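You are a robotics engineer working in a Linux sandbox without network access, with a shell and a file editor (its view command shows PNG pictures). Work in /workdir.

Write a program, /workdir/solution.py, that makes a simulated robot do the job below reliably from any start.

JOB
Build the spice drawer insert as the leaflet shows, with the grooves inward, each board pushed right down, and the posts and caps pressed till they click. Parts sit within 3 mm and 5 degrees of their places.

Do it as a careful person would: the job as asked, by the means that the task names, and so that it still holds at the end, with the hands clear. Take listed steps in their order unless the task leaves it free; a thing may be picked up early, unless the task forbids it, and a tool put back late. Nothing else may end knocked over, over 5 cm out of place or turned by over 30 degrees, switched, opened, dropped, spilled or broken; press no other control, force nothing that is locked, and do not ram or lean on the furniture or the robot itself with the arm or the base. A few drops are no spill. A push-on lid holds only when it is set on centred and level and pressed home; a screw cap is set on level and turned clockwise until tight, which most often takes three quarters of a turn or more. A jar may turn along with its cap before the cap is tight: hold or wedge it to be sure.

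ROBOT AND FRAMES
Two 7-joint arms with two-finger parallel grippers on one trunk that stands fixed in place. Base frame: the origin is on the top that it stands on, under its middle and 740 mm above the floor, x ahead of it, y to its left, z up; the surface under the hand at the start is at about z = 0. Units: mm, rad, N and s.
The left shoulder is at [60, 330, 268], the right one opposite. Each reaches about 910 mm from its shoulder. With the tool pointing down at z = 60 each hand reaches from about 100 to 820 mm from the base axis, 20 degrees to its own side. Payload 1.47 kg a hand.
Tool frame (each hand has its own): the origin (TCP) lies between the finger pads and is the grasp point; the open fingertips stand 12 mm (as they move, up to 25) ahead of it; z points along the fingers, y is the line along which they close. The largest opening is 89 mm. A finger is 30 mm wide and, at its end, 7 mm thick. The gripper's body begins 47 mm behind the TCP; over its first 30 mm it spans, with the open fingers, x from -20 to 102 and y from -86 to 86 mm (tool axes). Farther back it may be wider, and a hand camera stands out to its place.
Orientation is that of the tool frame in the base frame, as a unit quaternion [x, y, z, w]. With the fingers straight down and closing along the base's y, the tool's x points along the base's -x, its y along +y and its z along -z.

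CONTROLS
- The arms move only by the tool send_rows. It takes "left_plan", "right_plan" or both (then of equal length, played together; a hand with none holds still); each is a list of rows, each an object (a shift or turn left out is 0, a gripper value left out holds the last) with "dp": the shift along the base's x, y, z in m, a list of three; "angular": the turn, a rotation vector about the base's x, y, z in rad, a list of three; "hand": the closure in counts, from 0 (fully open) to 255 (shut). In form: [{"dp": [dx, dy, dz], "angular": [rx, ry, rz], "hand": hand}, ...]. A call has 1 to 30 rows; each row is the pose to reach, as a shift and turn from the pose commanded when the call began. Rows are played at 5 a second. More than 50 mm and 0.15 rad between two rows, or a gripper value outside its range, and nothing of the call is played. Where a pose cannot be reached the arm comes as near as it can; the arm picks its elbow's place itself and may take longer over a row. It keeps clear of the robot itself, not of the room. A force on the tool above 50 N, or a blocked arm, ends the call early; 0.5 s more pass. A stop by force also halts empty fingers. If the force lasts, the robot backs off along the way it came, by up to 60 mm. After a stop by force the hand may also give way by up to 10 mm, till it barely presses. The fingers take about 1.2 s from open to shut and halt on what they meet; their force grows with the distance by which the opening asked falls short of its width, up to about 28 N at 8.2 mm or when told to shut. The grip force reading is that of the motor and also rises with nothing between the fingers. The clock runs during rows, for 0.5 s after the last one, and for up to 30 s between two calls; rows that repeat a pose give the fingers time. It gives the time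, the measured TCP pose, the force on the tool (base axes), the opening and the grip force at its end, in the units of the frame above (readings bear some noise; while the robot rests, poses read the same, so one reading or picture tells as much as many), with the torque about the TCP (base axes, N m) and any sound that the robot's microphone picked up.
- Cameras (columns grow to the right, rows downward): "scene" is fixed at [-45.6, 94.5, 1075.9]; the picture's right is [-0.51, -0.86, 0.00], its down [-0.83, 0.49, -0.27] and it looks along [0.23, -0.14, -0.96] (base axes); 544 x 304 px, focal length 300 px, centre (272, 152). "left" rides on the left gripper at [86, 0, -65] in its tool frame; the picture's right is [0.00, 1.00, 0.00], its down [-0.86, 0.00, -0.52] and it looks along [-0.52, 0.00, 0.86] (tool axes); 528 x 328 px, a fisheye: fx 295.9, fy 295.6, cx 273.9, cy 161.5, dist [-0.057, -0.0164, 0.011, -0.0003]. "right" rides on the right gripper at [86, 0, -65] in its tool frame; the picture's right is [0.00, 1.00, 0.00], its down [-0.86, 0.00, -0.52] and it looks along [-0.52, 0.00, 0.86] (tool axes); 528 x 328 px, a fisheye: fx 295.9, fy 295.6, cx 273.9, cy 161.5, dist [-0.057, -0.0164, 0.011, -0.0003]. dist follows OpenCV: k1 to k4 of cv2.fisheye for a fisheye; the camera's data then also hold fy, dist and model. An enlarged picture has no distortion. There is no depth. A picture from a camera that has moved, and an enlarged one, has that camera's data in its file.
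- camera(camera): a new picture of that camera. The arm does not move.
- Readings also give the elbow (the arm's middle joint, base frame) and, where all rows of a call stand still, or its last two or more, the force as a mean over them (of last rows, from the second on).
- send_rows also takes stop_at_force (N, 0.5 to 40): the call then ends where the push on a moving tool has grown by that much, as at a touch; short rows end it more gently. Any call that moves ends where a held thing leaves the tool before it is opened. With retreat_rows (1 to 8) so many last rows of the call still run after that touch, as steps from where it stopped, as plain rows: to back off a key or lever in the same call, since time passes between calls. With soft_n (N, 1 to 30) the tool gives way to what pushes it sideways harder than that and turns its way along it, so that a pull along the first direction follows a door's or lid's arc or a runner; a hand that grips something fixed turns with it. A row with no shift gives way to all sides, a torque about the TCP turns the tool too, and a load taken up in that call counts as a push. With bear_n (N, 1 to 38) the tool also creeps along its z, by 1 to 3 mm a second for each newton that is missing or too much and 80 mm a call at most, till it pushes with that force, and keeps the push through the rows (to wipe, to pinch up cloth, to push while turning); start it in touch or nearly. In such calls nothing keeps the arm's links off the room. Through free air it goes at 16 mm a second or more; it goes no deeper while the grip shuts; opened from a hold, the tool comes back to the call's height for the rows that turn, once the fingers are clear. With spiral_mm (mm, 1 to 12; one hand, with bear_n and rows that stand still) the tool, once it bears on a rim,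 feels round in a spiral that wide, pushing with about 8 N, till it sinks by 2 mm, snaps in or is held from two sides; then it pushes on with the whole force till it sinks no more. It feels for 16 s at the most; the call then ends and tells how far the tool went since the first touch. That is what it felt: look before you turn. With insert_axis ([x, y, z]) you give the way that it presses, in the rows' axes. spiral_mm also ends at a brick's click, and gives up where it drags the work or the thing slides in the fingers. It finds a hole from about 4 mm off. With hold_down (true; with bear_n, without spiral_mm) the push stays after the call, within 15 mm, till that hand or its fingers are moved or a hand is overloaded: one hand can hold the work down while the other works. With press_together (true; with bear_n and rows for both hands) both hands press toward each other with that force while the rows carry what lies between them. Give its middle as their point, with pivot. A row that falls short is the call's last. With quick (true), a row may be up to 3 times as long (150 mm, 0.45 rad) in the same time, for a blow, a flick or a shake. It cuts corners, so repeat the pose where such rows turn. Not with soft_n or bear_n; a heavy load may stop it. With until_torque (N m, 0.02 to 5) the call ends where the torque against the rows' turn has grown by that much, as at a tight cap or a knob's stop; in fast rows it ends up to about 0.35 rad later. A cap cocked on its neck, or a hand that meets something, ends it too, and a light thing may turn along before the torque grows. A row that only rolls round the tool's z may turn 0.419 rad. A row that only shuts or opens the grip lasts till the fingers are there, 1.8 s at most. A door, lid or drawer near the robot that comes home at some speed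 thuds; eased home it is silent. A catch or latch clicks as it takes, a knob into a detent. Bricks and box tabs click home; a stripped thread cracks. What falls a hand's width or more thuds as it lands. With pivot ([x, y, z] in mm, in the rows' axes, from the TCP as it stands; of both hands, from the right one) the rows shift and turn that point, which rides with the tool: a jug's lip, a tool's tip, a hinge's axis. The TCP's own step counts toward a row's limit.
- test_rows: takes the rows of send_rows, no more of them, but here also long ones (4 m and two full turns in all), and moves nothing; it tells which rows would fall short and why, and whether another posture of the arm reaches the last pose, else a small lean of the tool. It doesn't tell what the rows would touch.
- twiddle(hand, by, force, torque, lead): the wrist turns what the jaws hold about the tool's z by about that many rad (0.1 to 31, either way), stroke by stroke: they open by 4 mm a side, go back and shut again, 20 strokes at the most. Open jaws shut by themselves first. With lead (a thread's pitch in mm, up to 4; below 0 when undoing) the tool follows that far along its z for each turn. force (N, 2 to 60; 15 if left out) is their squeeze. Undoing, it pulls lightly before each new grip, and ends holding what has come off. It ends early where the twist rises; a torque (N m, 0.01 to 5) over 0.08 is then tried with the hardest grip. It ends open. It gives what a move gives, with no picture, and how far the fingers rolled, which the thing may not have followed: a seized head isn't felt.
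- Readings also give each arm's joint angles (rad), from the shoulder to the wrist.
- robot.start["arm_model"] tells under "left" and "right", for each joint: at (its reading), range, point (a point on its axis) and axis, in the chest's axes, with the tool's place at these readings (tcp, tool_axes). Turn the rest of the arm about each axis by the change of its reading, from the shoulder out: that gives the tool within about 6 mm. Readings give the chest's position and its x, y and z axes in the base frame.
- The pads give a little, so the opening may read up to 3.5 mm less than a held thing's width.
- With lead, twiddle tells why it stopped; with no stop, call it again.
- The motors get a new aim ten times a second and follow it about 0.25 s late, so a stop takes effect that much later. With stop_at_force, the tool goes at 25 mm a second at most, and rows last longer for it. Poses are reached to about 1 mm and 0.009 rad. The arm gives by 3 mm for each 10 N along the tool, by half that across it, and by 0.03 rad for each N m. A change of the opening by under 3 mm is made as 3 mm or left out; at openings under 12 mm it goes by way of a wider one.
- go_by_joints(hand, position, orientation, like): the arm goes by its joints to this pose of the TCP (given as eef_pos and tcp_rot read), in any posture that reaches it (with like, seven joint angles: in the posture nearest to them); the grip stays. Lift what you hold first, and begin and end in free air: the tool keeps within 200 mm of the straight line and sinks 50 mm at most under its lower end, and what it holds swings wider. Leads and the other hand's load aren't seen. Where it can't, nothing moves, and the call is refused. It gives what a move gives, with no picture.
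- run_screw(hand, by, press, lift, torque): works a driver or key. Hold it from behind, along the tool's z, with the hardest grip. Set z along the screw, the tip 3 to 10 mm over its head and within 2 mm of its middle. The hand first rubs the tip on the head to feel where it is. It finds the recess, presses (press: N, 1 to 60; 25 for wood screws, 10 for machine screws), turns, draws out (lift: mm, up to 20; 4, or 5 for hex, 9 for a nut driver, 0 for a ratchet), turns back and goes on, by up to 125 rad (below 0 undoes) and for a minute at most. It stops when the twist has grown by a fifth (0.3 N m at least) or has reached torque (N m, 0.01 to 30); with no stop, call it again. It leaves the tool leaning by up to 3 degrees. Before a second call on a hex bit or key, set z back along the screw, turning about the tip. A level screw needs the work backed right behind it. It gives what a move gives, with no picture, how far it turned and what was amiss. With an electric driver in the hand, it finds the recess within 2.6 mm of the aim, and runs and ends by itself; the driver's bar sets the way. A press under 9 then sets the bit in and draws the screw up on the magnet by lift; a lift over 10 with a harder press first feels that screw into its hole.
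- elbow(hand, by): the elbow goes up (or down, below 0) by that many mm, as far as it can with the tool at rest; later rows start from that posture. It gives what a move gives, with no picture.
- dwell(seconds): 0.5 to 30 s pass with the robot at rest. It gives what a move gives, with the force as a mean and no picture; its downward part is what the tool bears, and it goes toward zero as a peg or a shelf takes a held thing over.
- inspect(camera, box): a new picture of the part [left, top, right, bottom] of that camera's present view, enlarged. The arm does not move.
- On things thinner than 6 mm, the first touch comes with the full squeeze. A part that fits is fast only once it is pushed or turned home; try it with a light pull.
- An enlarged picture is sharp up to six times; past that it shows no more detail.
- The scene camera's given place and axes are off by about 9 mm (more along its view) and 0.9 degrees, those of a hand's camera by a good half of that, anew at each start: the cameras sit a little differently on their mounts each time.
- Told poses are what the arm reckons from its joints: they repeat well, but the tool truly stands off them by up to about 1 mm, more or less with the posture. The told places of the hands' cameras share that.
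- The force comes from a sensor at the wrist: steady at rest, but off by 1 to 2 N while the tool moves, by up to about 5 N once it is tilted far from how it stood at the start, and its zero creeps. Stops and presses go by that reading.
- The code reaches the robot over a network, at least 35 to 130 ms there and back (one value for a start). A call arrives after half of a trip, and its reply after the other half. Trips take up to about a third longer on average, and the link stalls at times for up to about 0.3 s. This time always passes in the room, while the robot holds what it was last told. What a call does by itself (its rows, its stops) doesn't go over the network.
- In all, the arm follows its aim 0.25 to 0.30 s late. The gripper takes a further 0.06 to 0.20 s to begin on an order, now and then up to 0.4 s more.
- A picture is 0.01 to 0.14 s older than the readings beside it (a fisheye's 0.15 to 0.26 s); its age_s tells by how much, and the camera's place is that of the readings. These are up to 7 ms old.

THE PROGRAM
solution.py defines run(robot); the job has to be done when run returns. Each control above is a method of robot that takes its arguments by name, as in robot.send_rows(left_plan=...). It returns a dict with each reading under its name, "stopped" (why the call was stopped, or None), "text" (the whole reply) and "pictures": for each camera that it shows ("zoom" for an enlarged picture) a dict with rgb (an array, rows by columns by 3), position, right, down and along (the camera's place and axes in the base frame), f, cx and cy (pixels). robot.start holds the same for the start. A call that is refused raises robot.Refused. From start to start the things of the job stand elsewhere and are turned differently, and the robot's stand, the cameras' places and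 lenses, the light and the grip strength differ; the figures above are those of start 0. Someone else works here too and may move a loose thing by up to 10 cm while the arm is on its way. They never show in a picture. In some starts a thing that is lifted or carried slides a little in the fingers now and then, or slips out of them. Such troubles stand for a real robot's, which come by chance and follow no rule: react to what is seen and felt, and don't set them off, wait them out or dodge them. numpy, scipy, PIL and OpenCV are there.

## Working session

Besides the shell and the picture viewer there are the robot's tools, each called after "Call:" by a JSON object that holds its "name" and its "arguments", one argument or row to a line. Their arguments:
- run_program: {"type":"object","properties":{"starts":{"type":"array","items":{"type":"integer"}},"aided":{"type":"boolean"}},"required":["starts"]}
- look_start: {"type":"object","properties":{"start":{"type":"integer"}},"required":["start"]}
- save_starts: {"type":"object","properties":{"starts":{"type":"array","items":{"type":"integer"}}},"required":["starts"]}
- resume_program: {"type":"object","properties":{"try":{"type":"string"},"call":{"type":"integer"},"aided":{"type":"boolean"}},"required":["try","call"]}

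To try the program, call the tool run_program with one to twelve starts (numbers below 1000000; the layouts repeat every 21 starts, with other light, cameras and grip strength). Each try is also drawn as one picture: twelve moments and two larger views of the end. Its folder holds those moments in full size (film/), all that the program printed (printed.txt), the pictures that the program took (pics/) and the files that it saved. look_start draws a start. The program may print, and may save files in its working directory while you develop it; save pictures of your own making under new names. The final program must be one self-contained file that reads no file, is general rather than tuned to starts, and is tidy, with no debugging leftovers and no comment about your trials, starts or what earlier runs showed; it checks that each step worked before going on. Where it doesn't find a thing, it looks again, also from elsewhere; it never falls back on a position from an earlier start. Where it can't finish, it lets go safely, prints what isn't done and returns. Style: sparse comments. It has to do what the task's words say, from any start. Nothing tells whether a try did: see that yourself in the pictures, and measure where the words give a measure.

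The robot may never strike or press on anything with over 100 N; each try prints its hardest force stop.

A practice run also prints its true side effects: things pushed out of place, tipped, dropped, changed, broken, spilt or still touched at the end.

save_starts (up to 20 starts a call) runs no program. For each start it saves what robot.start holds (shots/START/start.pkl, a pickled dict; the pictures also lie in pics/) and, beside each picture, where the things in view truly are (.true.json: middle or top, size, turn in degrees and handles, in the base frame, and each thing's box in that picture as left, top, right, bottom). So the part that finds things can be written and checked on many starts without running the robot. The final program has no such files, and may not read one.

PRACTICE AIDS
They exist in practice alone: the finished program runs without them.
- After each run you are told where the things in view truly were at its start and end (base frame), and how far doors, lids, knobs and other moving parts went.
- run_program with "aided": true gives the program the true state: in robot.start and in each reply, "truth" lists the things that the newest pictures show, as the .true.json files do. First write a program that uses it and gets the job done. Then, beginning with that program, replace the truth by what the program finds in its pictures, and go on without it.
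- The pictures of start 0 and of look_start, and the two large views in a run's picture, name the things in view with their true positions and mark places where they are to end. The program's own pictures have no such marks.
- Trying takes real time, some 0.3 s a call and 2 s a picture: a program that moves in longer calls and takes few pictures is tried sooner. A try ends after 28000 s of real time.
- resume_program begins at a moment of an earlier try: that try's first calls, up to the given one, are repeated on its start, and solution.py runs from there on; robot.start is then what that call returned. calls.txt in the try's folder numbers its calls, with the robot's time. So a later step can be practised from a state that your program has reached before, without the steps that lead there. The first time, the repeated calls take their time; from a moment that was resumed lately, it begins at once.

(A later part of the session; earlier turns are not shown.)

```bash
cd /workdir && ls && wc -l src/*.py && cat exp/x_late.py && cat mk.sh && cat exp/devwrap.py | head -120
```

```text
__pycache__
ar.sh
exp
f1.sh
fin.py
geo.py
lg.sh
mk.sh
old
pics
rs.sh
runs
shots
solution.py
src
start0
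sub.py
tmp
tools_sheet.py
   220 src/a_core.py
   277 src/b_see.py
   291 src/c_parts.py
   203 src/c_stray.py
   177 src/d_arm.py
   101 src/e_room.py
   994 src/f_job.py
  2263 total


# ---- harness: let go of parts over their seats
LATE={'p':0.08,'left':5}
def _letgo(arm,where):
    if arm.load and LATE['left']>0 and RNG2.random()<LATE['p']:
        LATE['left']-=1; name=arm.load.kind.name; arm.load=None
        arm.open_to(min(arm.width+12,88)); log('DROPPED',name,where,arm.pose[:3,3])
        raise Lost(f'a {name} was let go')
def _wrap(name,only=lambda arm: True):
    f=getattr(Job,name)
    def g(job,arm,*a):
        if arm.load and only(arm): _letgo(arm,name)
        return f(job,arm,*a)
    setattr(Job,name,g)
_wrap('sink'); _wrap('slide'); _wrap('rub'); _wrap('align',lambda arm: isinstance(arm.load.kind,Small))
_init5=Job.__init__
def _init6(job,robot):
    global RNG2
    _init5(job,robot)
    RNG2=np.random.default_rng(int(abs(job.left.pose[0,3]*1000+job.right.pose[1,3]*10)))
Job.__init__=_init6
#!/bin/bash
cd /workdir; cat src/[a-z]*.py $@ exp/devwrap.py > solution.py; python -m py_compile solution.py; wc -l solution.py


# ---- dev wrapper
import pickle as _pk, time as _tm
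np.set_printoptions(precision=2, suppress=True, linewidth=220, legacy='1.25')
class _Rec:
    def __init__(s, robot):
        s._r=robot; s.start=robot.start; s.Refused=robot.Refused; s._f=open('calls.pkl','wb'); s._n=0; s._t=0
        s._log=open('log.txt','w'); s._d=open('data.pkl','wb'); s._truth=None
        _pk.dump(('start',{},s._pack(robot.start)),s._f)
    def _pack(s,r):
        r=dict(r); r['pictures']={k:dict(p,rgb=cv2.imencode('.png',p['rgb'])[1]) for k,p in (r.get('pictures') or {}).items()}
        return r
    def __getattr__(s,name):
        fn=getattr(s._r,name)
        def call(**kw):
            s._n+=1
            try: r=fn(**kw)
            except s.Refused as e:
                _pk.dump((name,kw,str(e)),s._f); s._f.flush(); log('refused',name,e); raise
            s._t=r.get('t',s._t); s._truth=r.get('truth') or s._truth
            if r.get('stopped') and 'as much as was asked' not in r['stopped']: log('STOP',r['stopped'])
            for l in r['text'].split('\n'):
                if name!='test_rows' and ('heard' in l or 'leant' in l or 'out of reach' in l): log('   ',l)
            _pk.dump((name,kw,s._pack(r)),s._f); s._f.flush()
            return r
        return call
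def log(*a,data=None):
    print(REC._n,'%.0fs'%REC._t,*a,file=REC._log,flush=True)
    if data is not None: _pk.dump((REC._n,a[0],data,{k:(c.mount.copy(),c.table) for k,c in _CAMS.items()}),REC._d); REC._d.flush()
_CAMS={}
_init=Arm.__init__
def _arm_init(self,robot,name): _init(self,robot,name); _CAMS[name]=self.camera
Arm.__init__=_arm_init
_run=run
def run(robot):
    global REC
    REC=_Rec(robot); t=_tm.time(); c=_tm.process_time()
    try: _run(REC)
    finally: log('real %.0f s, cpu %.0f s'%(_tm.time()-t,_tm.process_time()-c))
import base64 as _b64, zlib as _zl
_KINDS=[STANDING,LYING,CAP,*BOARDS,UPTURNED,ON_EDGE]
def _things(l): return [(-1-BOARDS.index(t.kind.board),t.pose@t.kind.body[0][0]@inv(t.kind.board.body[0][0])) if isinstance(t.kind,Fallen) else (_KINDS.index(t.kind),t.pose) for t in l]
def _thing(k,T): return astray(BOARDS[-1-k],T) if k<0 else Thing(_KINDS[k],T)
def _state(job):
    return dict(n=REC._n,settled=job.settled,base=job.base,ground=job.ground,loose=_things(job.loose),fitted=_things(job.fitted),doubt=job.fitted[-1].doubt if job.fitted else 0,trail=job.trail,
        arms=[dict(camera=dict(a.camera.__dict__),**{k:getattr(a,k) for k in ('offset','looks','aim','parked','pose','shoulder')}) for a in job.arms])
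_step=Job.step
def _ck(self,*a):
    if not any(x.load for x in self.arms) and len(self.fitted)<len(STEPS):
        open('ck_%d.txt'%REC._n,'wb').write(_b64.b64encode(_zl.compress(_pk.dumps(_state(self)))))
    if len(self.fitted)<len(STEPS): log('STEP',len(self.fitted),STEPS[len(self.fitted)][0].name)
    return _step(self,*a)
Job.step=_ck
if 'RESUME' in globals():
    def _prep(self):
        s=_pk.loads(_zl.decompress(_b64.b64decode(RESUME[min(RESUME,key=lambda t:abs(t-REC.start.get('t',0)))]))); REC._n=s['n']
        self.base,self.ground=s['base'],s['ground']; self.settled=s.get('settled',s['base'])
        self.loose=[_thing(k,T) for k,T in s['loose']]; self.fitted=[Thing(_KINDS[k],T) for k,T in s['fitted']]
        if self.fitted: self.fitted[-1].doubt=s.get('doubt',3*(s['n']==1025))
        self.trail=s.get('trail',[])
        for a,d in zip(self.arms,s['arms']): a.camera.__dict__.update(d.pop('camera')); a.__dict__.update(d)
        _pk.dump(('skip',s['n'],None),REC._f)
    _build=Job.build
    def _b(self): _prep(self); self.ready=True; _build(self)
    Job.build=_b
    _init2=Arm.__init__
    def _arm_init2(self,robot,name):
        robot.start.setdefault('arm_model',{k:{'point':[[0,0,0]]} for k in ('left','right')}); robot.start.setdefault('chest position',[0,0,0])
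        _init2(self,robot,name)
    Arm.__init__=_arm_init2
_look=Arm.look
def _look2(arm):
    v=_look(arm); tr=REC._truth
    if arm.load and tr:
        T=v.tool@arm.load.pose; k=arm.load.kind; c=apply(T@k.body[0][0],(0,0,0))
        t=min(tr,key=lambda t:norm(np.array(t['centre'])-c)); d=np.array(t['centre'])-c
        if norm(d)<40: log('held',k.name,np.round(d@v.tool[:3,:3]).astype(int),'yaw',round(wrap(t['yaw']-yaw_of(T),90)),'tilt',t['tilt'])
    return v
Arm.look=_look2
```

```bash
cd /workdir && wc -c src/*.py && sed -n 1,420p src/f_job.py
```

```text
  6459 src/a_core.py
 12813 src/b_see.py
 15918 src/c_parts.py
 11728 src/c_stray.py
  8592 src/d_arm.py
  5305 src/e_room.py
 52888 src/f_job.py
113703 total
# ---------------------------------------------------------------- the bench

OPEN, SAG, HOVER = 89, 12, 60
POSTURE = (0, -0.4, 0, 2.0, 0, 1.5, -1.57)
SURVEY = {'right': [((310, -180, 440), -90, 24), ((335, 75, 370), -90, 24), ((300, -445, 350), -90, 24),
                    ((440, -510, 400), -100, 8), ((140, -590, 400), -160, 24)],
          'left': [((150, 160, 420), 70, 24), ((440, 190, 420), 90, 24)]}
CALIBRATION = {'right': [((70, -90, 300), -60, 30), ((-60, -10, 290), -25, 0), ((0, 130, 300), -90, 0),
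                         ((0, 80, 230), -100, 35), ((110, 0, 260), -175, 0), ((60, 20, 210), -100, 35)],
               'left': [((-40, 110, 300), 20, 20), ((0, 60, 240), 90, 35), ((-20, 130, 300), -90, 0),
                        ((90, 20, 280), 170, 10)]}
RING_VIEWS = (-60, 50), (-60, 0), (0, 0), (60, 0), (60, 50), (0, 45)
TIP_LEANS = 0, 10, -10, 20, -20, 30, -30
HAUNTS = (340, -470), (360, 130), (230, 250), (60, 130), (90, -160), (130, -590)


class Bench:
    """Knows where things are, and moves the hands among them."""

    def __init__(self, robot):
        self.arms = self.left, self.right = Arm(robot, 'left'), Arm(robot, 'right')
        self.ground = ground_heights(self.arms)
        self.base, self.loose, self.fitted, self.trail = None, [], [], []

    def busy(self):
        return next((arm for arm in self.arms if arm.load), None)

    def boxes(self, base=None, but=None):
        base = self.base if base is None else base
        return [b for things, T in ((self.loose, np.eye(4)), (self.fitted, base)) for thing in things if thing is not but for b in thing.boxes(T)]

    def solids(self, but=None):
        return [] if self.base is None else self.boxes(but=but) + posed(self.base, BASE_BODY)

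    def relief(self, but=None):
        return Relief(self.ground, self.solids(but))

    def go(self, arm, T, hand=None):
        """Takes a hand, with what it holds, over everything to the pose."""
        self.park(self.arms[arm is self.left])
        if not self.travel(arm, T, hand):
            self.home(arm)
            if not self.travel(arm, T, hand):
                raise Trouble('there is no clear way')

    def above(self, arm, T, height, hand, least):
        """Takes a hand over the pose: to the height and opening that are wished, or else to those that were tested."""
        self.park(self.arms[arm is self.left])
        if not self.travel(arm, moved(T, dz=height), hand):
            self.go(arm, moved(T, dz=HOVER), least)

    def travel(self, arm, T, hand=None, relief=None):
        path = self.way(arm, T, max(arm.width, hand or 0), arm.load, relief or self.relief())
        if not path:
            return False
        arm.parked = False
        try:
            arm.follow(path, hand=hand)
        except Short:
            return False
        arm.lift_elbow()
        return True

    def way(self, arm, T, opening, load, relief, lead=(), then=()):
        """A clear path to the pose that the arm can follow, between a lead and a sequel if they are given, or None.

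        A cap, which would roll away if it fell far, stays as low as it can.
        """
        A, low = lead[-1] if lead else arm.aim, load and isinstance(load.kind, Cap)
        load = skin(load.boxes(), 6) if load else np.zeros((0, 3))
        wide = [at_height(arm.outward(Q, 340), max(Q[2, 3], 200)) for Q in (A, T)]
        ahead = [at_height(moved(Q, dx=max(0, 240 - Q[0, 3])), max(Q[2, 3], 150)) for Q in (A, T)]
        for via, delay in (([], 0), (wide, 0), ([], 0.3), (wide, 0.4), (ahead, 0))[:4 + (min(A[0, 3], T[0, 3]) < 150)]:
            poses = [Q for a, b in zip([A] + via, via + [T]) for Q in arm.swing(a, b, delay)]
            if low and not via:
                poses[:-1] = [at_height(Q, min(Q[2, 3], A[2, 3])) for Q in poses[:-1]]
            path = relief.over(poses, [np.r_[arm.points(Q, opening), apply(moved(Q, dz=-SAG), load)] for Q in poses])
            if path:
                verdict = arm.reaches([*lead, *thinned(path, 30 - len(lead) - len(then)), *then], opening)
                if verdict is not None:
                    return path if verdict else None
        return None

    def approach(self, arm, T, opening, load, relief, lead=(), depth=2):
        """A few poses that lead over to the pose, down to it and up again, or None if the arm has no leeway there.

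        As the arm gives, it has to reach well below the pose to press a post or a cap.
        """
        inward, depth = (arm.shoulder - T[:3, 3]) * (1, 1, 0), 12 if load and load.kind in (STANDING, CAP) else depth
        then = [moved(T, *(4 * inward / norm(inward) - (0, 0, depth))), moved(T, dz=HOVER)]
        path = self.way(arm, then[-1], opening, load, relief, lead, then)
        return path and thinned(path, 10) + then

    def back_out(self, arm):
        """Draws the hand out from under the other arm and takes it up without turning it; False if it cannot."""
        relief = self.relief()
        for x, y in ((40, 180), (100, 100)):
            if arm.aim[1, 3] * arm.side < -100:
                self.travel(arm, moved(arm.aim, x, y * arm.side), None, relief)
        return any(self.travel(arm, at_height(moved(arm.aim, x, y * arm.side), z), None, relief)
                   for z in (360, 280) if z > arm.aim[2, 3] - 30 for x, y in ((0, 0), (100, 0), (0, -100)))

    def home(self, arm):
        """Takes the arm to its usual posture, high above the table. It changes posture only as far out in the open as it can get."""
        T = frame((360, 200 * arm.side, 330) if arm.load else (330, 330 * arm.side, 360), wrist(90 * arm.side))
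        if not self.travel(arm, T) and not self.back_out(arm):
            arm.rise(T[2, 3] - arm.aim[2, 3])
        arm.parked = False
        arm.jump(T, POSTURE)

    def park(self, arm):
        if not arm.parked:
            T = frame((290, 510 * arm.side, 330), wrist(130 * arm.side))
            if not self.travel(arm, T) or arm.wound():
                self.home(arm)
                self.travel(arm, T)
            if arm.pose[1, 3] * arm.side < 150:
                raise Trouble(f'the {arm.name} arm is in the way')
            arm.parked = True

    def wake(self):
        for arm in self.arms:
            x, y, _ = arm.pose[:3, 3]
            arm.follow([frame((min(x, 380), y, 370), arm.pose[:3, :3])], 45, hand=OPEN)
        for arm in self.arms:
            arm.jump(frame((330, 330 * arm.side, 350), wrist(90 * arm.side)), POSTURE)

    def visit(self, arm, T, relief):
        """Takes the hand to the pose if it can be there."""
        hand = None if arm.load else OPEN
        return arm.strain(T) + relief.crowding(arm.points(T, OPEN)) < np.inf and self.travel(arm, T, hand, relief)

    def tour(self, arm, poses, insist=False):
        """Pictures from those of the poses that the arm can take, if it is to insist also by way of its home."""
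        views, relief = [], self.relief()
        self.park(self.arms[arm is self.left])
        if arm.wound():
            self.home(arm)
        for T in poses:
            there = self.visit(arm, T, relief)
            if insist and not there:
                self.home(arm)
                there = self.visit(arm, T, relief)
            if there:
                views.append(arm.look().without(arm.load))
            else:
                log('skipped view', T[:3, 3], relief.crowding(arm.points(T, OPEN)))
        return views

    def survey(self, turn):
        return [view for arm in (self.left, self.right) for view in self.tour(
            arm, [eye_pose(eye, yaw + turn, lean) for eye, yaw, lean in SURVEY[arm.name]], True)]

    def get_to_know(self, turn):
        """Finds the base, learns how the cameras sit, maps the table and finds the parts."""
        views = self.survey(turn)
        self.base = next((T for T in map(spot_base, views[2:] + views[:2]) if T is not None), None)
        if self.base is None:
            raise Lost('the base was not found')
        self.ground, self.loose = ground_heights(self.arms, views, self.base), []
        for arm in (self.left, self.right):
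            poses = [eye_pose(self.base[:3, 3] + offset, yaw, lean) for offset, yaw, lean in CALIBRATION[arm.name]]
            more = self.tour(arm, poses)
            base, share = fit(more, BASE_EDGES, self.base, LEVEL, (14, 11, 8, 5, 3, 2, 1.2, 1.2), camera=arm.camera)
            log('cal', arm.name, len(more), base[:3, 3], round(yaw_of(base), 2), round(share, 2), arm.camera.mount)
            if share < 0.85 or len(more) < 3:
                arm.camera.mount = np.zeros(6)
                raise Lost('the base did not show clearly')
            self.base = base
        self.ground = ground_heights(self.arms, views, self.base)
        self.note(views, BOARDS)
        log('loose', sorted(collections.Counter(t.kind.name + t.kind.__class__.__name__[0] for t in self.loose).items()))

    def ring(self, point, turn):
        """Pictures of a place from several sides."""
        arm = self.left if point[1] > 60 else self.right
        yaw = np.degrees(np.arctan2(*(arm.shoulder[:2] - point)[::-1])) + turn
        return self.tour(arm, [view_pose((*point, 30), 310, yaw + side, lean) for side, lean in RING_VIEWS])

    def overlook(self, arm, turn):
        """Pictures of the base."""
        poses = [view_pose(self.base[:3, 3], 340, yaw * arm.side + turn, lean) for yaw, lean in ((100, 24), (70, 10), (160, 10))]
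        return self.tour(arm, poses, True)

    def missing(self):
        wanted = collections.Counter(kind.name for kind, _ in STEPS[len(self.fitted):])
        return wanted - collections.Counter(thing.kind.name for thing in self.loose)

    def take_stock(self, turn):
        """Looks over the table again for the base and the loose parts, and for missing ones first where things went wrong."""
        if self.busy():
            return self.find_base(self.overlook(self.busy(), turn))
        views = self.survey(turn)
        self.find_base(views)
        self.ground[(self.ground == RACK) & (spot_racks(views, self.base) == 0)] = 0
        self.loose = [thing for thing in self.loose if thing.kind in BOARDS]
        self.note(views)
        for place in (*self.trail, self.base[:2, 3], *HAUNTS):
            if not self.missing():
                break
            log('missing', dict(self.missing()), place)
            views += self.ring(place, turn)
            self.note(views)
            while self.seek(views):
                self.note(views)
        log('loose', sorted(collections.Counter(t.kind.name + t.kind.__class__.__name__[0] for t in self.loose).items()))

    def seek(self, views):
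        """Looks for a missing board in any attitude; True if one was found."""
        boards = [board for board in BOARDS if board.name in self.missing()]
        if not boards:
            return False
        traces = [Traces(view, self.solids()) for view in views]
        edges = spot_edges(traces, self.relief())
        found = [(*Slab(board).spot(traces, edges), board) for board in boards]
        found += [(0.4, thing.pose, thing.kind) for view in views[::-1]
                  for thing in spot_boards(view, self.base, self.solids(), [board for board in boards if board.grooves])]
        rating, T, board = max(found, key=lambda f: f[0])
        if rating > 0.34:
            P = skin(posed(T, board.body), 6)
            sunk = self.base[2, 3] * within(self.base, P, 146, 106) - P[:, 2]
            self.loose.append(astray(board, moved(T, dz=np.clip(sunk.max(), 0, 4))))
            log('found', board.name, round(rating, 2), (T @ board.body[0][0])[:3, 3], round(yaw_of(T)), 'tilt', round(np.degrees(np.arccos(T[2, 2]))), data=_state(self))
        return rating > 0.34

    def fit_base(self, views, T, reaches):
        """How well the views show the base and its fitted sides near that pose, and where."""
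        outline = copy.copy(BASE_EDGES)
        for thing in self.fitted:
            if thing.kind in (LONG_SIDE, SHORT_SIDE):
                outline.join(thing.kind.sparse, thing.pose)
        return fit(views, outline, T, LEVEL, reaches, posed(frame((0, 0, -1)), self.boxes(T)))[::-1]

    def find_base(self, views):
        views, found = [view for view in views if view.camera is views[-1].camera], []
        spotted = [spot_base(view, len(self.fitted) > 6) for view in views[:4]]
        spotted = [at_height(T, self.base[2, 3]) @ flat(0, 0, 180 * (abs(wrap(yaw_of(T) - yaw_of(self.base))) > 90))
                   for T in spotted if T is not None]
        for shift in ((0, 0, 0), *itertools.product((14, -14), (14, -14), (4, -4))):
            for T in [self.base] + spotted:
                found.append(self.fit_base(views, self.fit_base(views, T @ flat(*shift), (12, 8, 5))[1], (5, 3, 2, 1.2)))
            share, T = max(found, key=lambda f: f[0])
            if share > 0.75:
                break
        log('base', gap(self.base, T)[0], round(yaw_of(T) - yaw_of(self.base), 1), [round(f[0], 2) for f in found])
        if share < 0.55:
            raise Lost('the base was not found')
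        self.base = T

    def floor(self, kind, T):
        """The height of what a post or cap rests on there."""
        if within(self.base, T[:3, 3], 150, 110):
            return self.base[2, 3]
        return 1.0 if kind is STANDING and self.ground_at(T, 16) > 0 else 0.0

    def inland(self, point, shift):
        """Whether the shift keeps the point well on the table, or takes it away from the edge."""
        ends = [np.clip(point[:2] + t * shift[:2], (-20, TABLE[2]), (TABLE[1] - 40, TABLE[3] - 40)) for t in (0, 1)]
        before, after = norm(point[:2] + np.outer((0, 1), shift[:2]) - ends)
        return after == 0 or after < before - 10

    def ground_at(self, T, reach):
        (x, y), n = np.round((T[:2, 3] - ROOM[::2]) / 2).astype(int), reach // 2
        return self.ground[y - n:y + n + 1, x - n:x + n + 1].max()

    def note(self, views, boards=()):
        """Lists the loose posts and caps anew, and upright boards of the given kinds."""
        self.loose, found = [thing for thing in self.loose if not isinstance(thing.kind, Small)], []
        known = [b for thing in self.fitted for b in thing.boxes(self.base)]
        for view in views:
            found += [(2 + thing.kind.length / 1000 - norm(thing.pose[:2, 3] - view.eye[:2]) / 10000, thing)
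                      for thing in spot_boards(view, self.base, known, boards)]
            if view.smalls is None:
                view.smalls = [(score, kind, T) for kind in (LYING, STANDING, CAP) for score, T in kind.spot(view, view.area)]
            found += [(score - norm(T[:2, 3] - view.eye[:2]) / 1000, Thing(kind, at_height(T, self.floor(kind, T))))
                      for score, kind, T in view.smalls if not hidden(view.eye, apply(T, (0, 0, kind.top)), known + NECK, 3)]
        for _, thing in sorted(found, key=lambda f: -f[0]):
            P = skin([(B, half * 0.7) for B, half in thing.boxes()], 8)
            if ((thing.kind not in BOARDS or thing.kind.name in self.missing()) and 0 <= self.ground_at(thing.pose, 8) <= RACK
                    and not inside(P, self.boxes(), 3).any()):
                self.loose.append(thing)

    def track(self, view):
        """Measures the base anew, if enough of it is in view; False where it is not in its place."""
        if view.shows(apply(self.base, BASE_EDGES.P)).sum() < 60:
            log('track: not in view')
            return True
        starts = [(0, 0, 6), (0, 0, 2), (3, 0, 3), (-3, 0, 3), (0, 3, 3), (0, -3, 3)]
        share, base = max((self.fit_base([view], self.base @ flat(x, y), (reach, min(reach, 3), 1.5, 1.2)) for x, y, reach in starts),
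                          key=lambda f: f[0])
        log('track', gap(self.base, base)[0], round(yaw_of(base) - yaw_of(self.base), 2), round(share, 2))
        if share > 0.45:
            self.base = base
        return share > 0.45

    def examine(self, arm, thing):
        """The pose of a part that is about where it is listed, or None."""
        view, kind, T = arm.look(), thing.kind, thing.pose
        if isinstance(kind, Fallen):
            return kind.measure(view, T, self.solids(but=thing))
        if kind in BOARDS:
            seen = kind.measure(view, T)
            return kind.spot(view, T) if seen is None else seen
        zoom = arm.zoom(view, kind.corners(T, 8))
        if zoom is None:
            return None
        if isinstance(kind, Cap):
            starts = [Q for _, Q in CAP.spot(zoom, around(T, 65), T[2, 3], 1, 1.0, (yaw_of(T),))]
            seen = next(filter(None, (Cap.identify(zoom, Q) for Q in starts + [T])), None)
            log('examine', kind.name, len(starts), seen and gap(T, seen.pose)[0], data=(kind.__class__.__name__, T, seen and seen.pose))
            if seen and seen.kind is not kind:
                thing.kind, thing.pose = seen.kind, seen.pose
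                raise Trouble('a cap lies another way up')
            return seen and seen.pose
        turns = tuple(yaw_of(T) + np.arange(-12, 13, 4))
        starts = [Q for _, Q in kind.spot(zoom, around(T, 65), T[2, 3], 1, 1.0, turns) if norm(gap(T, Q)[0]) < 12]
        seen = next((Q for Q in (kind.measure(zoom, Q) for Q in starts + [T]) if Q is not None), None)
        log('examine', kind.name, len(starts), None if seen is None else (gap(T, seen)[0], round(wrap(yaw_of(seen) - yaw_of(T)), 1)), data=(kind.__class__.__name__, T, seen))
        return seen


# ---------------------------------------------------------------- a board into its grooves

RIM, STRIDE = 55.5, 2.4
ALONG, ACROSS, SKEW, DEPTH, DIP = np.eye(5)


class Entry:
    """Feels a tipped board into its grooves, one end after the other.

    A state tells where the first end's lower corner is (along, across, below the rim) and how the other one differs.
    """

    def __init__(self, arm, goal):
        self.arm, self.size = arm, np.array([arm.load.kind.length / 2, 0, -arm.load.kind.height])
        self.state = -12 * (DEPTH + DIP)
        for yaw in (0, 180):
            self.held = arm.load.pose @ flat(0, 0, yaw)
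            self.seat = goal @ self.held
            if arm.reaches([self.tool(self.state), self.tool(6 * DEPTH - 12 * DIP)]):
                break
        self.move(self.state)
        self.force, self.torque = arm.force, arm.torque

    def tool(self, state):
        along, across, skew, depth, dip = state
        R = Rotation.from_rotvec((0, -dip / 2 / self.size[0], -skew / 2 / self.size[0])).as_matrix()
        return self.seat @ frame(self.size + (along, across, RIM - depth), R) @ frame(-self.size) @ inv(self.held)

    def move(self, *states):
        self.state = states[-1]
        self.arm.send([self.tool(state) for state in states + states[-1:]])

    def bears(self, end):
        """The upward force on the first (1) or the other (-1) end."""
        other = self.held[:3, 3] + self.held[:3, :3] @ (self.size * (-end, 1, 1))
        moment = self.arm.torque - self.torque - np.cross(self.arm.pose[:3, :3] @ other / 1000, self.arm.force - self.force)
        return -end * moment @ self.seat[:3, 1] * 500 / self.size[0]

    def probe(self, end, aside, down, strides):
        """Lowers an end by so many strides, trying further places to the sides as long as it comes to rest."""
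        for shift in (0, 1, -2, 3, -4, 5, -6, 7, -8):
            if shift:
                lifted = self.state - 6 * down
                self.move(lifted, lifted + shift * aside, lifted + shift * aside, self.state + shift * aside)
            while self.bears(end) < 1.3:
                if strides == 0:
                    log('probe', end, self.state)
                    return True
                self.move(self.state + STRIDE * down)
                strides -= 1
            log('rests', end, self.state, round(self.bears(end), 1), round(self.bears(-end), 1))
            strides = max(strides, 1)
        return False

    def abut(self):
        """Slides the first end up to its groove's floor, and gives how far along that is."""
        while (self.force - self.arm.force) @ self.seat[:3, 0] < 1.5:
            if self.state @ ALONG > 8:
                raise Trouble('a board found no groove')
            self.move(self.state + 1.2 * ALONG)
        log('abut', self.state, (self.force - self.arm.force) @ self.seat[:3, :3])
        return self.state @ ALONG

    def run(self, further):
        """Gives the tool's goal once both ends are in. The sides give way to a divider, so it has more play than they have."""
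        along, play = (-1.2, 1.2) if self.arm.load.kind.grooves else (0.6 + further, 3.6)
        for _ in range(3):
            self.move(self.state - 12 * DEPTH, along * ALONG - 12 * (DEPTH + DIP), along * ALONG - 6 * DEPTH - 12 * DIP)
            if not self.probe(1, ACROSS, DEPTH, 5):
                along -= 2.4
                continue
            if self.bears(-1) > 1.3:
                break
            along = self.abut() + 0.8
            self.move(self.state - play * ALONG)
            if self.probe(-1, SKEW, DIP, 5):
                return self.tool(self.state * (ALONG + ACROSS + SKEW) + RIM * DEPTH)
        raise Trouble('a board did not enter its grooves')


# ---------------------------------------------------------------- the job

STEPS = ([(STANDING, flat(x, y, 0, -11)) for x, y in SOCKETS]
         + [(LONG_SIDE, flat(0, y, 180 * (y > 0), 55)) for y in (95, -95)]
         + [(SHORT_SIDE, flat(x, 0, 90 * np.sign(x), 55)) for x in (135, -135)]
         + [(LONG_DIVIDER, flat(0, y, 0, 50)) for y in (31.7, -31.7)]
         + [(SHORT_DIVIDER, flat(x, 0, 90, 50)) for x in (0, 67.5, -67.5)]
         + [(CAP, flat(x, y, 0, 56)) for x, y in SOCKETS])

TURNS = (0, 0, 0, 20, -20, 10, -10, 0, 15, -15)
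RUBS = list(itertools.product((1.2, 2.2, 3.4, 4.6), (0, 180)))
HOPS = 1.2 * np.array([(1, 0), (-1, 0), (0, 1), (0, -1), (2, 0), (-2, 0), (1, 1), (-1, -1), (1, -1), (-1, 1)])

Choice = collections.namedtuple('Choice', 'cost tool part tag')


class Job(Bench):
    """Takes the parts to their seats, one by one."""
```

```bash
cd /workdir && sed -n 420,760p src/f_job.py
```

```text
    def __init__(self, robot):
        super().__init__(robot)
        self.tried, self.ready, self.settled = collections.Counter(), False, np.eye(4)

    def ranked(self, arm, relief, items, grip, opening):
        """The items, (cost, pose of the part, tag), at which the hand fits, the cheapest first."""
        choices = [Choice(cost + arm.strain(T @ grip), T @ grip, T, tag) for cost, T, tag in items]
        choices = [c._replace(cost=c.cost + relief.crowding(arm.points(c.tool, opening))) for c in choices if c.cost < np.inf]
        return sorted((c for c in choices if c.cost < np.inf), key=lambda c: c.cost)

    def holds(self, arm, relief, sources, grasp):
        """The ranked ways to use the grasp on one of the sources with nothing else between the jaws."""
        between = grid((-15, 16, -grasp.opening / 2, grasp.opening / 2), 3.0, tip_reach(grasp.opening) - 4)
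        return [c for c in self.ranked(arm, relief, sources, grasp.pose, grasp.opening)
                if not (isinstance(c.tag.kind, Fallen) and inside(apply(c.tool, between), self.boxes(but=c.tag)).any())]

    @staticmethod
    def mark(arm, grasp):
        return arm.name, *np.round(grasp.pose[:3, 3] / 3)

    def plan(self, things, targets):
        """The arm, the thing and the grasp with which it is best taken to one of the targets, or None."""
        relief, kind, options, leads = self.relief(), things[0].kind, [], {}
        sources = [(thing.doubt, thing.pose @ turn, thing) for thing in things for turn in kind.turns]
        for arm, grasp in itertools.product(self.arms, kind.grasps):
            picks = self.holds(arm, relief, sources, grasp)
            cost = grasp.cost + kind.hands[arm.name] + 3 * self.tried[self.mark(arm, grasp)]
            options.append((cost, arm, grasp, picks, picks and self.ranked(arm, relief, targets, grasp.pose, grasp.width + 9)))
        for _ in range(80):
            options = [option for option in options if option[3] and option[4]]
            if not options:
                break
            _c, arm, grasp, picks, places = min(options, key=lambda o: o[0] + o[3][0].cost + o[4][0].cost)
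            self.park(self.arms[arm is self.left])
            if arm.wound():
                self.home(arm)
            key = picks[0].tool.tobytes() + arm.aim.tobytes()
            if key not in leads:
                leads[key] = self.approach(arm, picks[0].tool, grasp.opening, None, relief)
            if not leads[key]:
                del picks[0]
            elif not self.approach(arm, places[0].tool, grasp.width + 9, Thing(kind, inv(grasp.pose)), relief, leads[key]):
                del places[0]
            else:
                thing = picks[0].tag
                thing.pose = picks[0].part
                log('plan', arm.name, kind.name, _, np.round([_c, picks[0].cost, places[0].cost], 1), np.round(picks[0].tool[:2, 3]), np.round(wrist_angles(picks[0].tool)), np.round(wrist_angles(places[0].tool)))
                return arm, thing, grasp
        return None

    @staticmethod
    def lifted(thing):
        return [(0, moved(thing.pose, dz=80), None)]

    def choose(self, kind, targets):
        """A plan for a part of the kind, which is first dragged into the open if need be."""
        things = [thing for thing in self.loose if thing.kind is kind]
        for k in range(3 if things else 0):
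            choice = self.plan(things, targets)
            if choice:
                return choice
            awkward = (thing for thing in things if kind in (LYING, CAP, UPTURNED) or not self.plan([thing], self.lifted(thing)))
            if k == 2 or not any(self.drag(thing) for thing in awkward):
                break
        raise Stuck(f'no {kind.name} can be taken')

    def pick(self, kind, targets):
        """Lifts a part of the kind so that it can be brought to one of the targets; gives the arm."""
        if self.busy():
            return self.busy()
        for _ in range(8):
            arm, thing, grasp = self.choose(kind, targets)
            T, mark = thing.pose @ grasp.pose, self.mark(arm, grasp)
            yaw, lean, _ = wrist_angles(T)
            self.tried[mark] += 1
            oblique = kind in (LYING, ON_EDGE) and lean < 1
            if not (oblique and self.visit(arm, view_pose(thing.pose[:3, 3], 190, yaw, 10), self.relief())):
                self.above(arm, T, 70 if isinstance(kind, Small) else 105, OPEN, grasp.opening)
            expected, seen = thing.pose, self.examine(arm, thing)
            if seen is None:
                self.loose.remove(thing)
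                raise Lost(f'a {kind.name} is not where it was')
            thing.pose, T = seen, seen @ grasp.pose
            if not near(seen, expected, 8, 12):
                self.tried[mark] -= 1
            elif self.approach(arm, T, grasp.opening, None, self.relief()):
                break
        else:
            raise Lost(f'a {kind.name} does not show clearly')
        arm.open_to(grasp.opening)
        if not near(arm.aim, T, 120, 15):
            self.go(arm, moved(T, dz=HOVER))
        self.loose.remove(thing)
        self.grasp(arm, thing, grasp)
        arm.follow([moved(arm.aim, dz=30)], 8)
        return arm

    def grasp(self, arm, thing, grasp, **options):
        """Goes down on the thing and shuts the fingers on it."""
        T = thing.pose @ grasp.pose
        arm.follow([moved(T, dz=42)])
        arm.follow([T], 5, stop_at_force=6)
        if not near(arm.pose, T, 3, 2):
            raise Lost(f'the fingers met something on the way to a {thing.kind.name}')
        pose = frame((inv(arm.pose) @ T)[:3, 3]) @ inv(grasp.pose)
        if grasp.width > 45:
            arm.open_to(grasp.width - grasp.slack - 9)
        if arm.width > grasp.width - grasp.slack - 6:
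            arm.shut(**options)
        log('grip', thing.kind.name, round(grasp.width, 1), arm.width, (inv(arm.pose) @ T)[:3, 3], arm.force)
        if not -4.5 - grasp.slack < arm.width - grasp.width < 1.5 + grasp.slack:
            raise Lost(f'the fingers did not close on a {thing.kind.name}')
        arm.load = Thing(thing.kind, moved(pose, dy=-pose[1, 3]))

    def touch(self, arm, thing, points, depth, shift=(0, 0, 0)):
        """Takes the shut fingertips to a point on the thing, or up to a depth below it, with room for the shift.

        Gives the tool pose that has them at that point.
        """
        others, tips = self.relief(but=thing), []
        for (k, point), yaw, lean in itertools.product(enumerate(points), range(0, 360, 15), TIP_LEANS):
            T = tips_at(point, yaw, lean)
            if arm.strain(T) < np.inf:
                P = arm.points(T, 0)
                tips.append((k / 2 + abs(lean) / 4 + others.crowding(P) + others.crowding(P + shift), moved(T, dz=8), T))
        goal = self.hover(arm, tips, np.eye(4), 0, 35, 0, 20).tag
        arm.shut()
        self.lower(arm, moved(goal, dz=-depth), 4)
        return goal

    def ways_out(self, thing, headings, lengths):
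        """The shifts, by their headings from the thing's own, that nothing blocks; first those after which it is best taken.

        A lying post would roll if it went far to the side.
        """
        kind, relief, P, ways = thing.kind, self.relief(but=thing), skin(thing.boxes(), 6) + (0, 0, 2), []
        for heading, length in itertools.product(headings, lengths):
            shift = rot('z', yaw_of(thing.pose) + heading) @ (length, 0, 0)
            blocked = [(relief.depths(P + t * shift, 2) > 0).mean() for t in (0, 0.4, 0.7, 1)]
            rolls = kind is LYING and length * abs(np.sin(np.radians(heading))) > 31
            if max(blocked) < blocked[0] + 0.03 and not rolls and self.inland(thing.pose[:3, 3], shift):
                poses = [(0, moved(thing.pose, *shift) @ turn, thing) for turn in kind.turns[::3]]
                ease = min((choice.cost + grasp.cost for arm, grasp in itertools.product(self.arms, kind.grasps[::1 + len(kind.grasps) // 50])
                            for choice in self.holds(arm, relief, poses, grasp)), default=30)
                room = min(self.room(thing.pose[:3, 3] + shift, relief), 150)
                ways.append((ease - room / 10 + length / 30 + 8 * self.tried['drag', heading], heading, shift))
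        return [way[1:] for way in sorted(ways, key=lambda way: way[0])]

    def drag(self, thing):
        """Moves a part with the shut fingertips to where a hand can take it more easily; False if there is no such way.

        What lies flat is pulled along under them, and a board that stands or leans is pushed by its end.
        """
        kind, (middle, half) = thing.kind, thing.boxes()[0]
        pushed = not isinstance(kind, Small) and not (isinstance(kind, Fallen) and kind.flat and kind.square)
        ways = self.ways_out(thing, (0, 180), (65,)) if pushed else self.ways_out(thing, range(0, 360, 30), (25, 55, 85))
        arms = sorted(self.arms, key=lambda arm: abs(norm(middle[:3, 3] - arm.shoulder) - 480))
        for (heading, shift), arm in itertools.product(ways[:3] if self.tried['drag'] < 5 else [], arms):
            if pushed:
                points = apply(middle, [((half[0] + 22) * (1 if heading else -1), 0, z) for z in (0, -8, 8, -15, 15)])
            else:
                points = apply(thing.pose, summit(kind) + [(x * half[0], y, 0) for x in (0, 0.5, -0.5) for y in (0, 4, -4)])
            try:
                self.touch(arm, thing, points, -2 if pushed else 10, shift * (1 + 0.1 * pushed))
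            except Trouble:
                self.withdraw()
                continue
            log('drag', kind.name, thing.pose[:3, 3], pushed, heading, shift)
            self.tried.update(['drag', ('drag', heading)])
            start = arm.pose
            with contextlib.suppress(Short):
                if not pushed:
                    self.press(arm, 8, arm.pose[2, 3] - 5)
                arm.follow([moved(arm.aim, *(shift * (1 + 0.1 * pushed)))], 5, stop_at_force=12 if pushed else 22)
            log('dragged', arm.pose[:3, 3], arm.force)
            thing.pose = moved(thing.pose, *(shift * min(1, norm(gap(start, arm.pose)[0]) / norm(shift))))
            arm.follow([moved(arm.aim, *(-0.05 * shift * pushed + (0, 0, 5)))])
            arm.rise(55)
            return True
        return False

    @staticmethod
    def room(point, relief):
        """How far the point is from all that rises above a finger's reach, with low things counting as farther off."""
        P = grid(around(frame(point), 150), 6.0, point[2]).reshape(-1, 3)
        heights = relief.depths(P, 2)
        return np.min(norm(P - point) * (1 + 60 / heights.clip(1)), where=heights > 3, initial=150)

    def hover(self, arm, targets, grip, opening, height, hand=None, depth=2):
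        """Takes the hand to a height above the target that suits best, and gives that choice."""
        relief = self.relief()
        self.park(self.arms[arm is self.left])
        for _ in range(2):
            choices = self.ranked(arm, relief, targets, grip, opening)
            for choice in choices[:12] + choices[12::len(choices) // 12 + 1]:
                if self.approach(arm, choice.tool, opening, arm.load, relief, depth=depth):
                    self.above(arm, choice.tool, height, hand, hand)
                    arm.clicked = False
                    return choice
            self.home(arm)
        raise Trouble(f'the {arm.name} hand cannot get to its place')

    def bring(self, arm, targets, height):
        arm.load.doubt = 1
        return self.hover(arm, targets, inv(arm.load.pose), arm.width + 9, height).tag

    def seats(self, kind, seat):
        return [(0, self.base @ seat @ turn, seat @ turn) for turn in kind.turns]

    def spots(self, kind, near_to, count, cork=True):
        """Free places for a part, each in twelve turns: on the cork or on the table, whichever is wished for first."""
        relief, body = self.relief(), skin(posed(kind.rest, kind.body), 8)
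        body = np.concatenate([body + (x, y, 2) for x, y in rect(18, 18)] + [body + (0, 0, 2)])
        inner = [self.base @ flat(x, y) for y in (0, 45, -45) for x in (0, 50, -50, 85, -85)]
        outer = sorted((flat(x, y) for x in range(180, 520, 40) for y in range(-660, 330, 40)), key=lambda T: norm(gap(T, near_to)[0]))
        poses = (T @ flat(0, 0, yaw) for T in (inner + outer if cork else outer + inner) for yaw in range(0, 360, 30))
        free = (T @ kind.rest for T in poses if relief.depth(apply(T, body * (1, 1, 0) + (0, 0, 2)), 2) < 0)
        return list(itertools.islice(free, count))

    def places(self, kind, near_to):
        """Targets for setting a part down as it is."""
        spots = self.spots(kind, near_to, 300, cork=isinstance(kind, Small))
        return [(k / 24, T, resting(kind, T)) for k, T in enumerate(spots)]

    def align(self, arm, seat, height):
        """Brings the load to a height above its seat, going by what the camera shows; gives the tool's final goal."""
        for _ in range(3):
            view, load = arm.look(), arm.load
            if not self.track(view.without(load)):
                raise Lost('the base is not where it was')
            if load.kind in BOARDS:
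                log('in hand', *gap(load.pose, load.kind.in_hand(view, load.pose)) * np.array([[1], [1000]]), data=(load.kind.name, load.pose))
                load.pose = load.kind.in_hand(view, load.pose)
            goal = self.base @ seat @ inv(load.pose)
            d, w = gap(arm.pose, moved(goal, dz=height))
            log('align', d, 1000 * w)
            if np.abs(d).max() > 3:
                arm.follow([at_height(goal, arm.aim[2, 3])], 15)
                if arm.follow([moved(goal, dz=height)], 5, stop_at_force=3):
                    raise Trouble(f'a {load.kind.name} met something above its seat')
                continue
            step = np.r_[d, w] * (np.abs(np.r_[d, w]) > (0.75, 0.75, 3, 0.007, 0.007, 0.0055))
            if not step.any():
                break
            arm.send([nudged(arm.aim, step)])
        return moved(arm.aim, dz=goal[2, 3] - arm.pose[2, 3])

    def lower(self, arm, goal, force, step=5):
        """Goes down toward the goal until something resists; gives the height that is left."""
        arm.follow([moved(goal, dz=-2)], step, stop_at_force=force)
        log('lower', round(arm.pose[2, 3] - goal[2, 3], 1), arm.force, arm.torque, arm.clicked)
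        return arm.pose[2, 3] - goal[2, 3]

    def rub(self, arm, middle, radius, start):
        """Rubs the load round a circle on what it rests on."""
        middle = at_height(middle, arm.pose[2, 3] - 3)
        arm.send([middle] + [moved(middle, *(rot('z', start + a) @ (radius, 0, 0))) for a in range(0, 361, 30)] + [middle])
        log('rub', radius, round(middle[2, 3] + 3 - arm.pose[2, 3], 1), arm.force)

    def sink(self, arm, kind, goal):
        """Lowers a post or a cap to its catch, rubbing it round in growing circles while it rests on the rim."""
        for k, (radius, start) in enumerate(RUBS):
            height = self.lower(arm, goal, 5)
            if height < kind.rim - 3.5 or arm.clicked:
                return True
            if height > kind.rim + 3:
                break
            goal = goal if k else at_height(arm.aim, goal[2, 3])
            self.rub(arm, goal, radius, start)
        return False

    def slide(self, arm, goal, axes):
        """Lowers a board in its grooves, too gently to wedge it. Where it comes to rest, it hops to the sides until it passes."""
        height, k = self.lower(arm, goal, 5, 1.3), 0
        while height > 8 and k < len(HOPS):
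            aside = moved(goal, *(axes[:, :2] @ HOPS[k]))
            lifted = at_height(aside, arm.pose[2, 3] + 5)
            arm.send([at_height(arm.aim, lifted[2, 3]), lifted, lifted])
            log('hop', HOPS[k])
            ledge, height, k = height, self.lower(arm, aside, 5, 1.3), k + 1
            if height < ledge - 5:
                goal, k = aside, 0
        return height <= 8

    def yielded(self, arm, dz, drift=np.zeros(2)):
        """Moves up or down a little, against a drift or a force to the side, so that what is pressed stays upright."""
        side = arm.force[:2] / 2.5 * (np.abs(arm.force[:2]) > 2) - drift * (np.abs(drift) > 1)
        arm.send([moved(arm.aim, *side.clip(-1.2, 1.2), dz)])

    def press(self, arm, force, lowest):
        """Presses down in steps up to the force, or only lightly once there has been a click."""
        start = arm.pose
        for _ in range(20):
            force = min(force, 15) if arm.clicked else force
            if arm.force[2] > force - 2 or arm.pose[2, 3] < lowest:
                break
            try:
                self.yielded(arm, -np.clip((force - arm.force[2]) / 8, 1.2, 2.2), gap(start, arm.pose)[0][:2])
            except Trouble:
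                if not arm.clicked:
                    raise
            log('press', round(arm.pose[2, 3], 1), arm.force, arm.clicked, gap(start, arm.pose)[0][:2])

    def release(self, arm, height=70):
        arm.load = None
        for _ in range(3):
            if arm.force[2] > 8:
                self.yielded(arm, (arm.force[2] - 3) / 5)
        arm.open_to(min(arm.width + 9.5, OPEN))
        arm.rise(height)

    def put_down(self, arm, targets=None):
        """Sets the load down on one of the targets, or as it is on a free place close by."""
        kind = arm.load.kind
        choice = self.hover(arm, targets or self.places(kind, arm.pose), inv(arm.load.pose), arm.width + 9, 45)
        if self.lower(arm, moved(choice.tool, dz=-18), 2.5) > 55:
            raise Trouble(f'a {kind.name} met something on its way down')
        if not isinstance(kind, Small):
            self.press(arm, 10, choice.tool[2, 3] - 20)
        if isinstance(kind, Fallen) and kind.inverted:
            self.release(arm, 12)
            arm.follow([moved(arm.aim, *(35 * arm.aim[:3, 1] + (0, 0, 12)))], 5, hand=40)
            raise Lost(f'a {kind.name} that was upside down has been laid flat')
        self.loose.append(choice.tag)
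        self.release(arm)

    def hand_over(self, giver):
        """Turns a board that is held by its edges upright in the air, where the other hand takes it by its faces."""
        taker, board, held = self.arms[giver is self.left], giver.load.kind.board, giver.load.pose @ giver.load.kind.straight
        point = np.array([390, -230 * giver.side, 220])
        out = np.degrees(np.arctan2(*(point - giver.shoulder)[1::-1]))
        self.go(giver, max((frame(point, wrist(out - roll, 0, roll)) for roll in (90, -90)), key=lambda T: (T @ held)[2, 2]))
        thing = astray(board, giver.pose @ held)
        grasps = [Grasp(abs(x) / 30, pinch((x, 0, board.height - 10), yaw, 0), board.width, 28, 1)
                  for x in np.arange(-70, 71, 10) for yaw in (0, 180) if norm(apply(thing.pose, (x, 0, 0))[:2] - point[:2]) > 58]
        try:
            giver.parked = True
            grasp = self.hover(taker, [(g.cost, thing.pose @ g.pose, g) for g in grasps], np.eye(4), 28, 110, 28).tag
        finally:
            giver.parked = False
```

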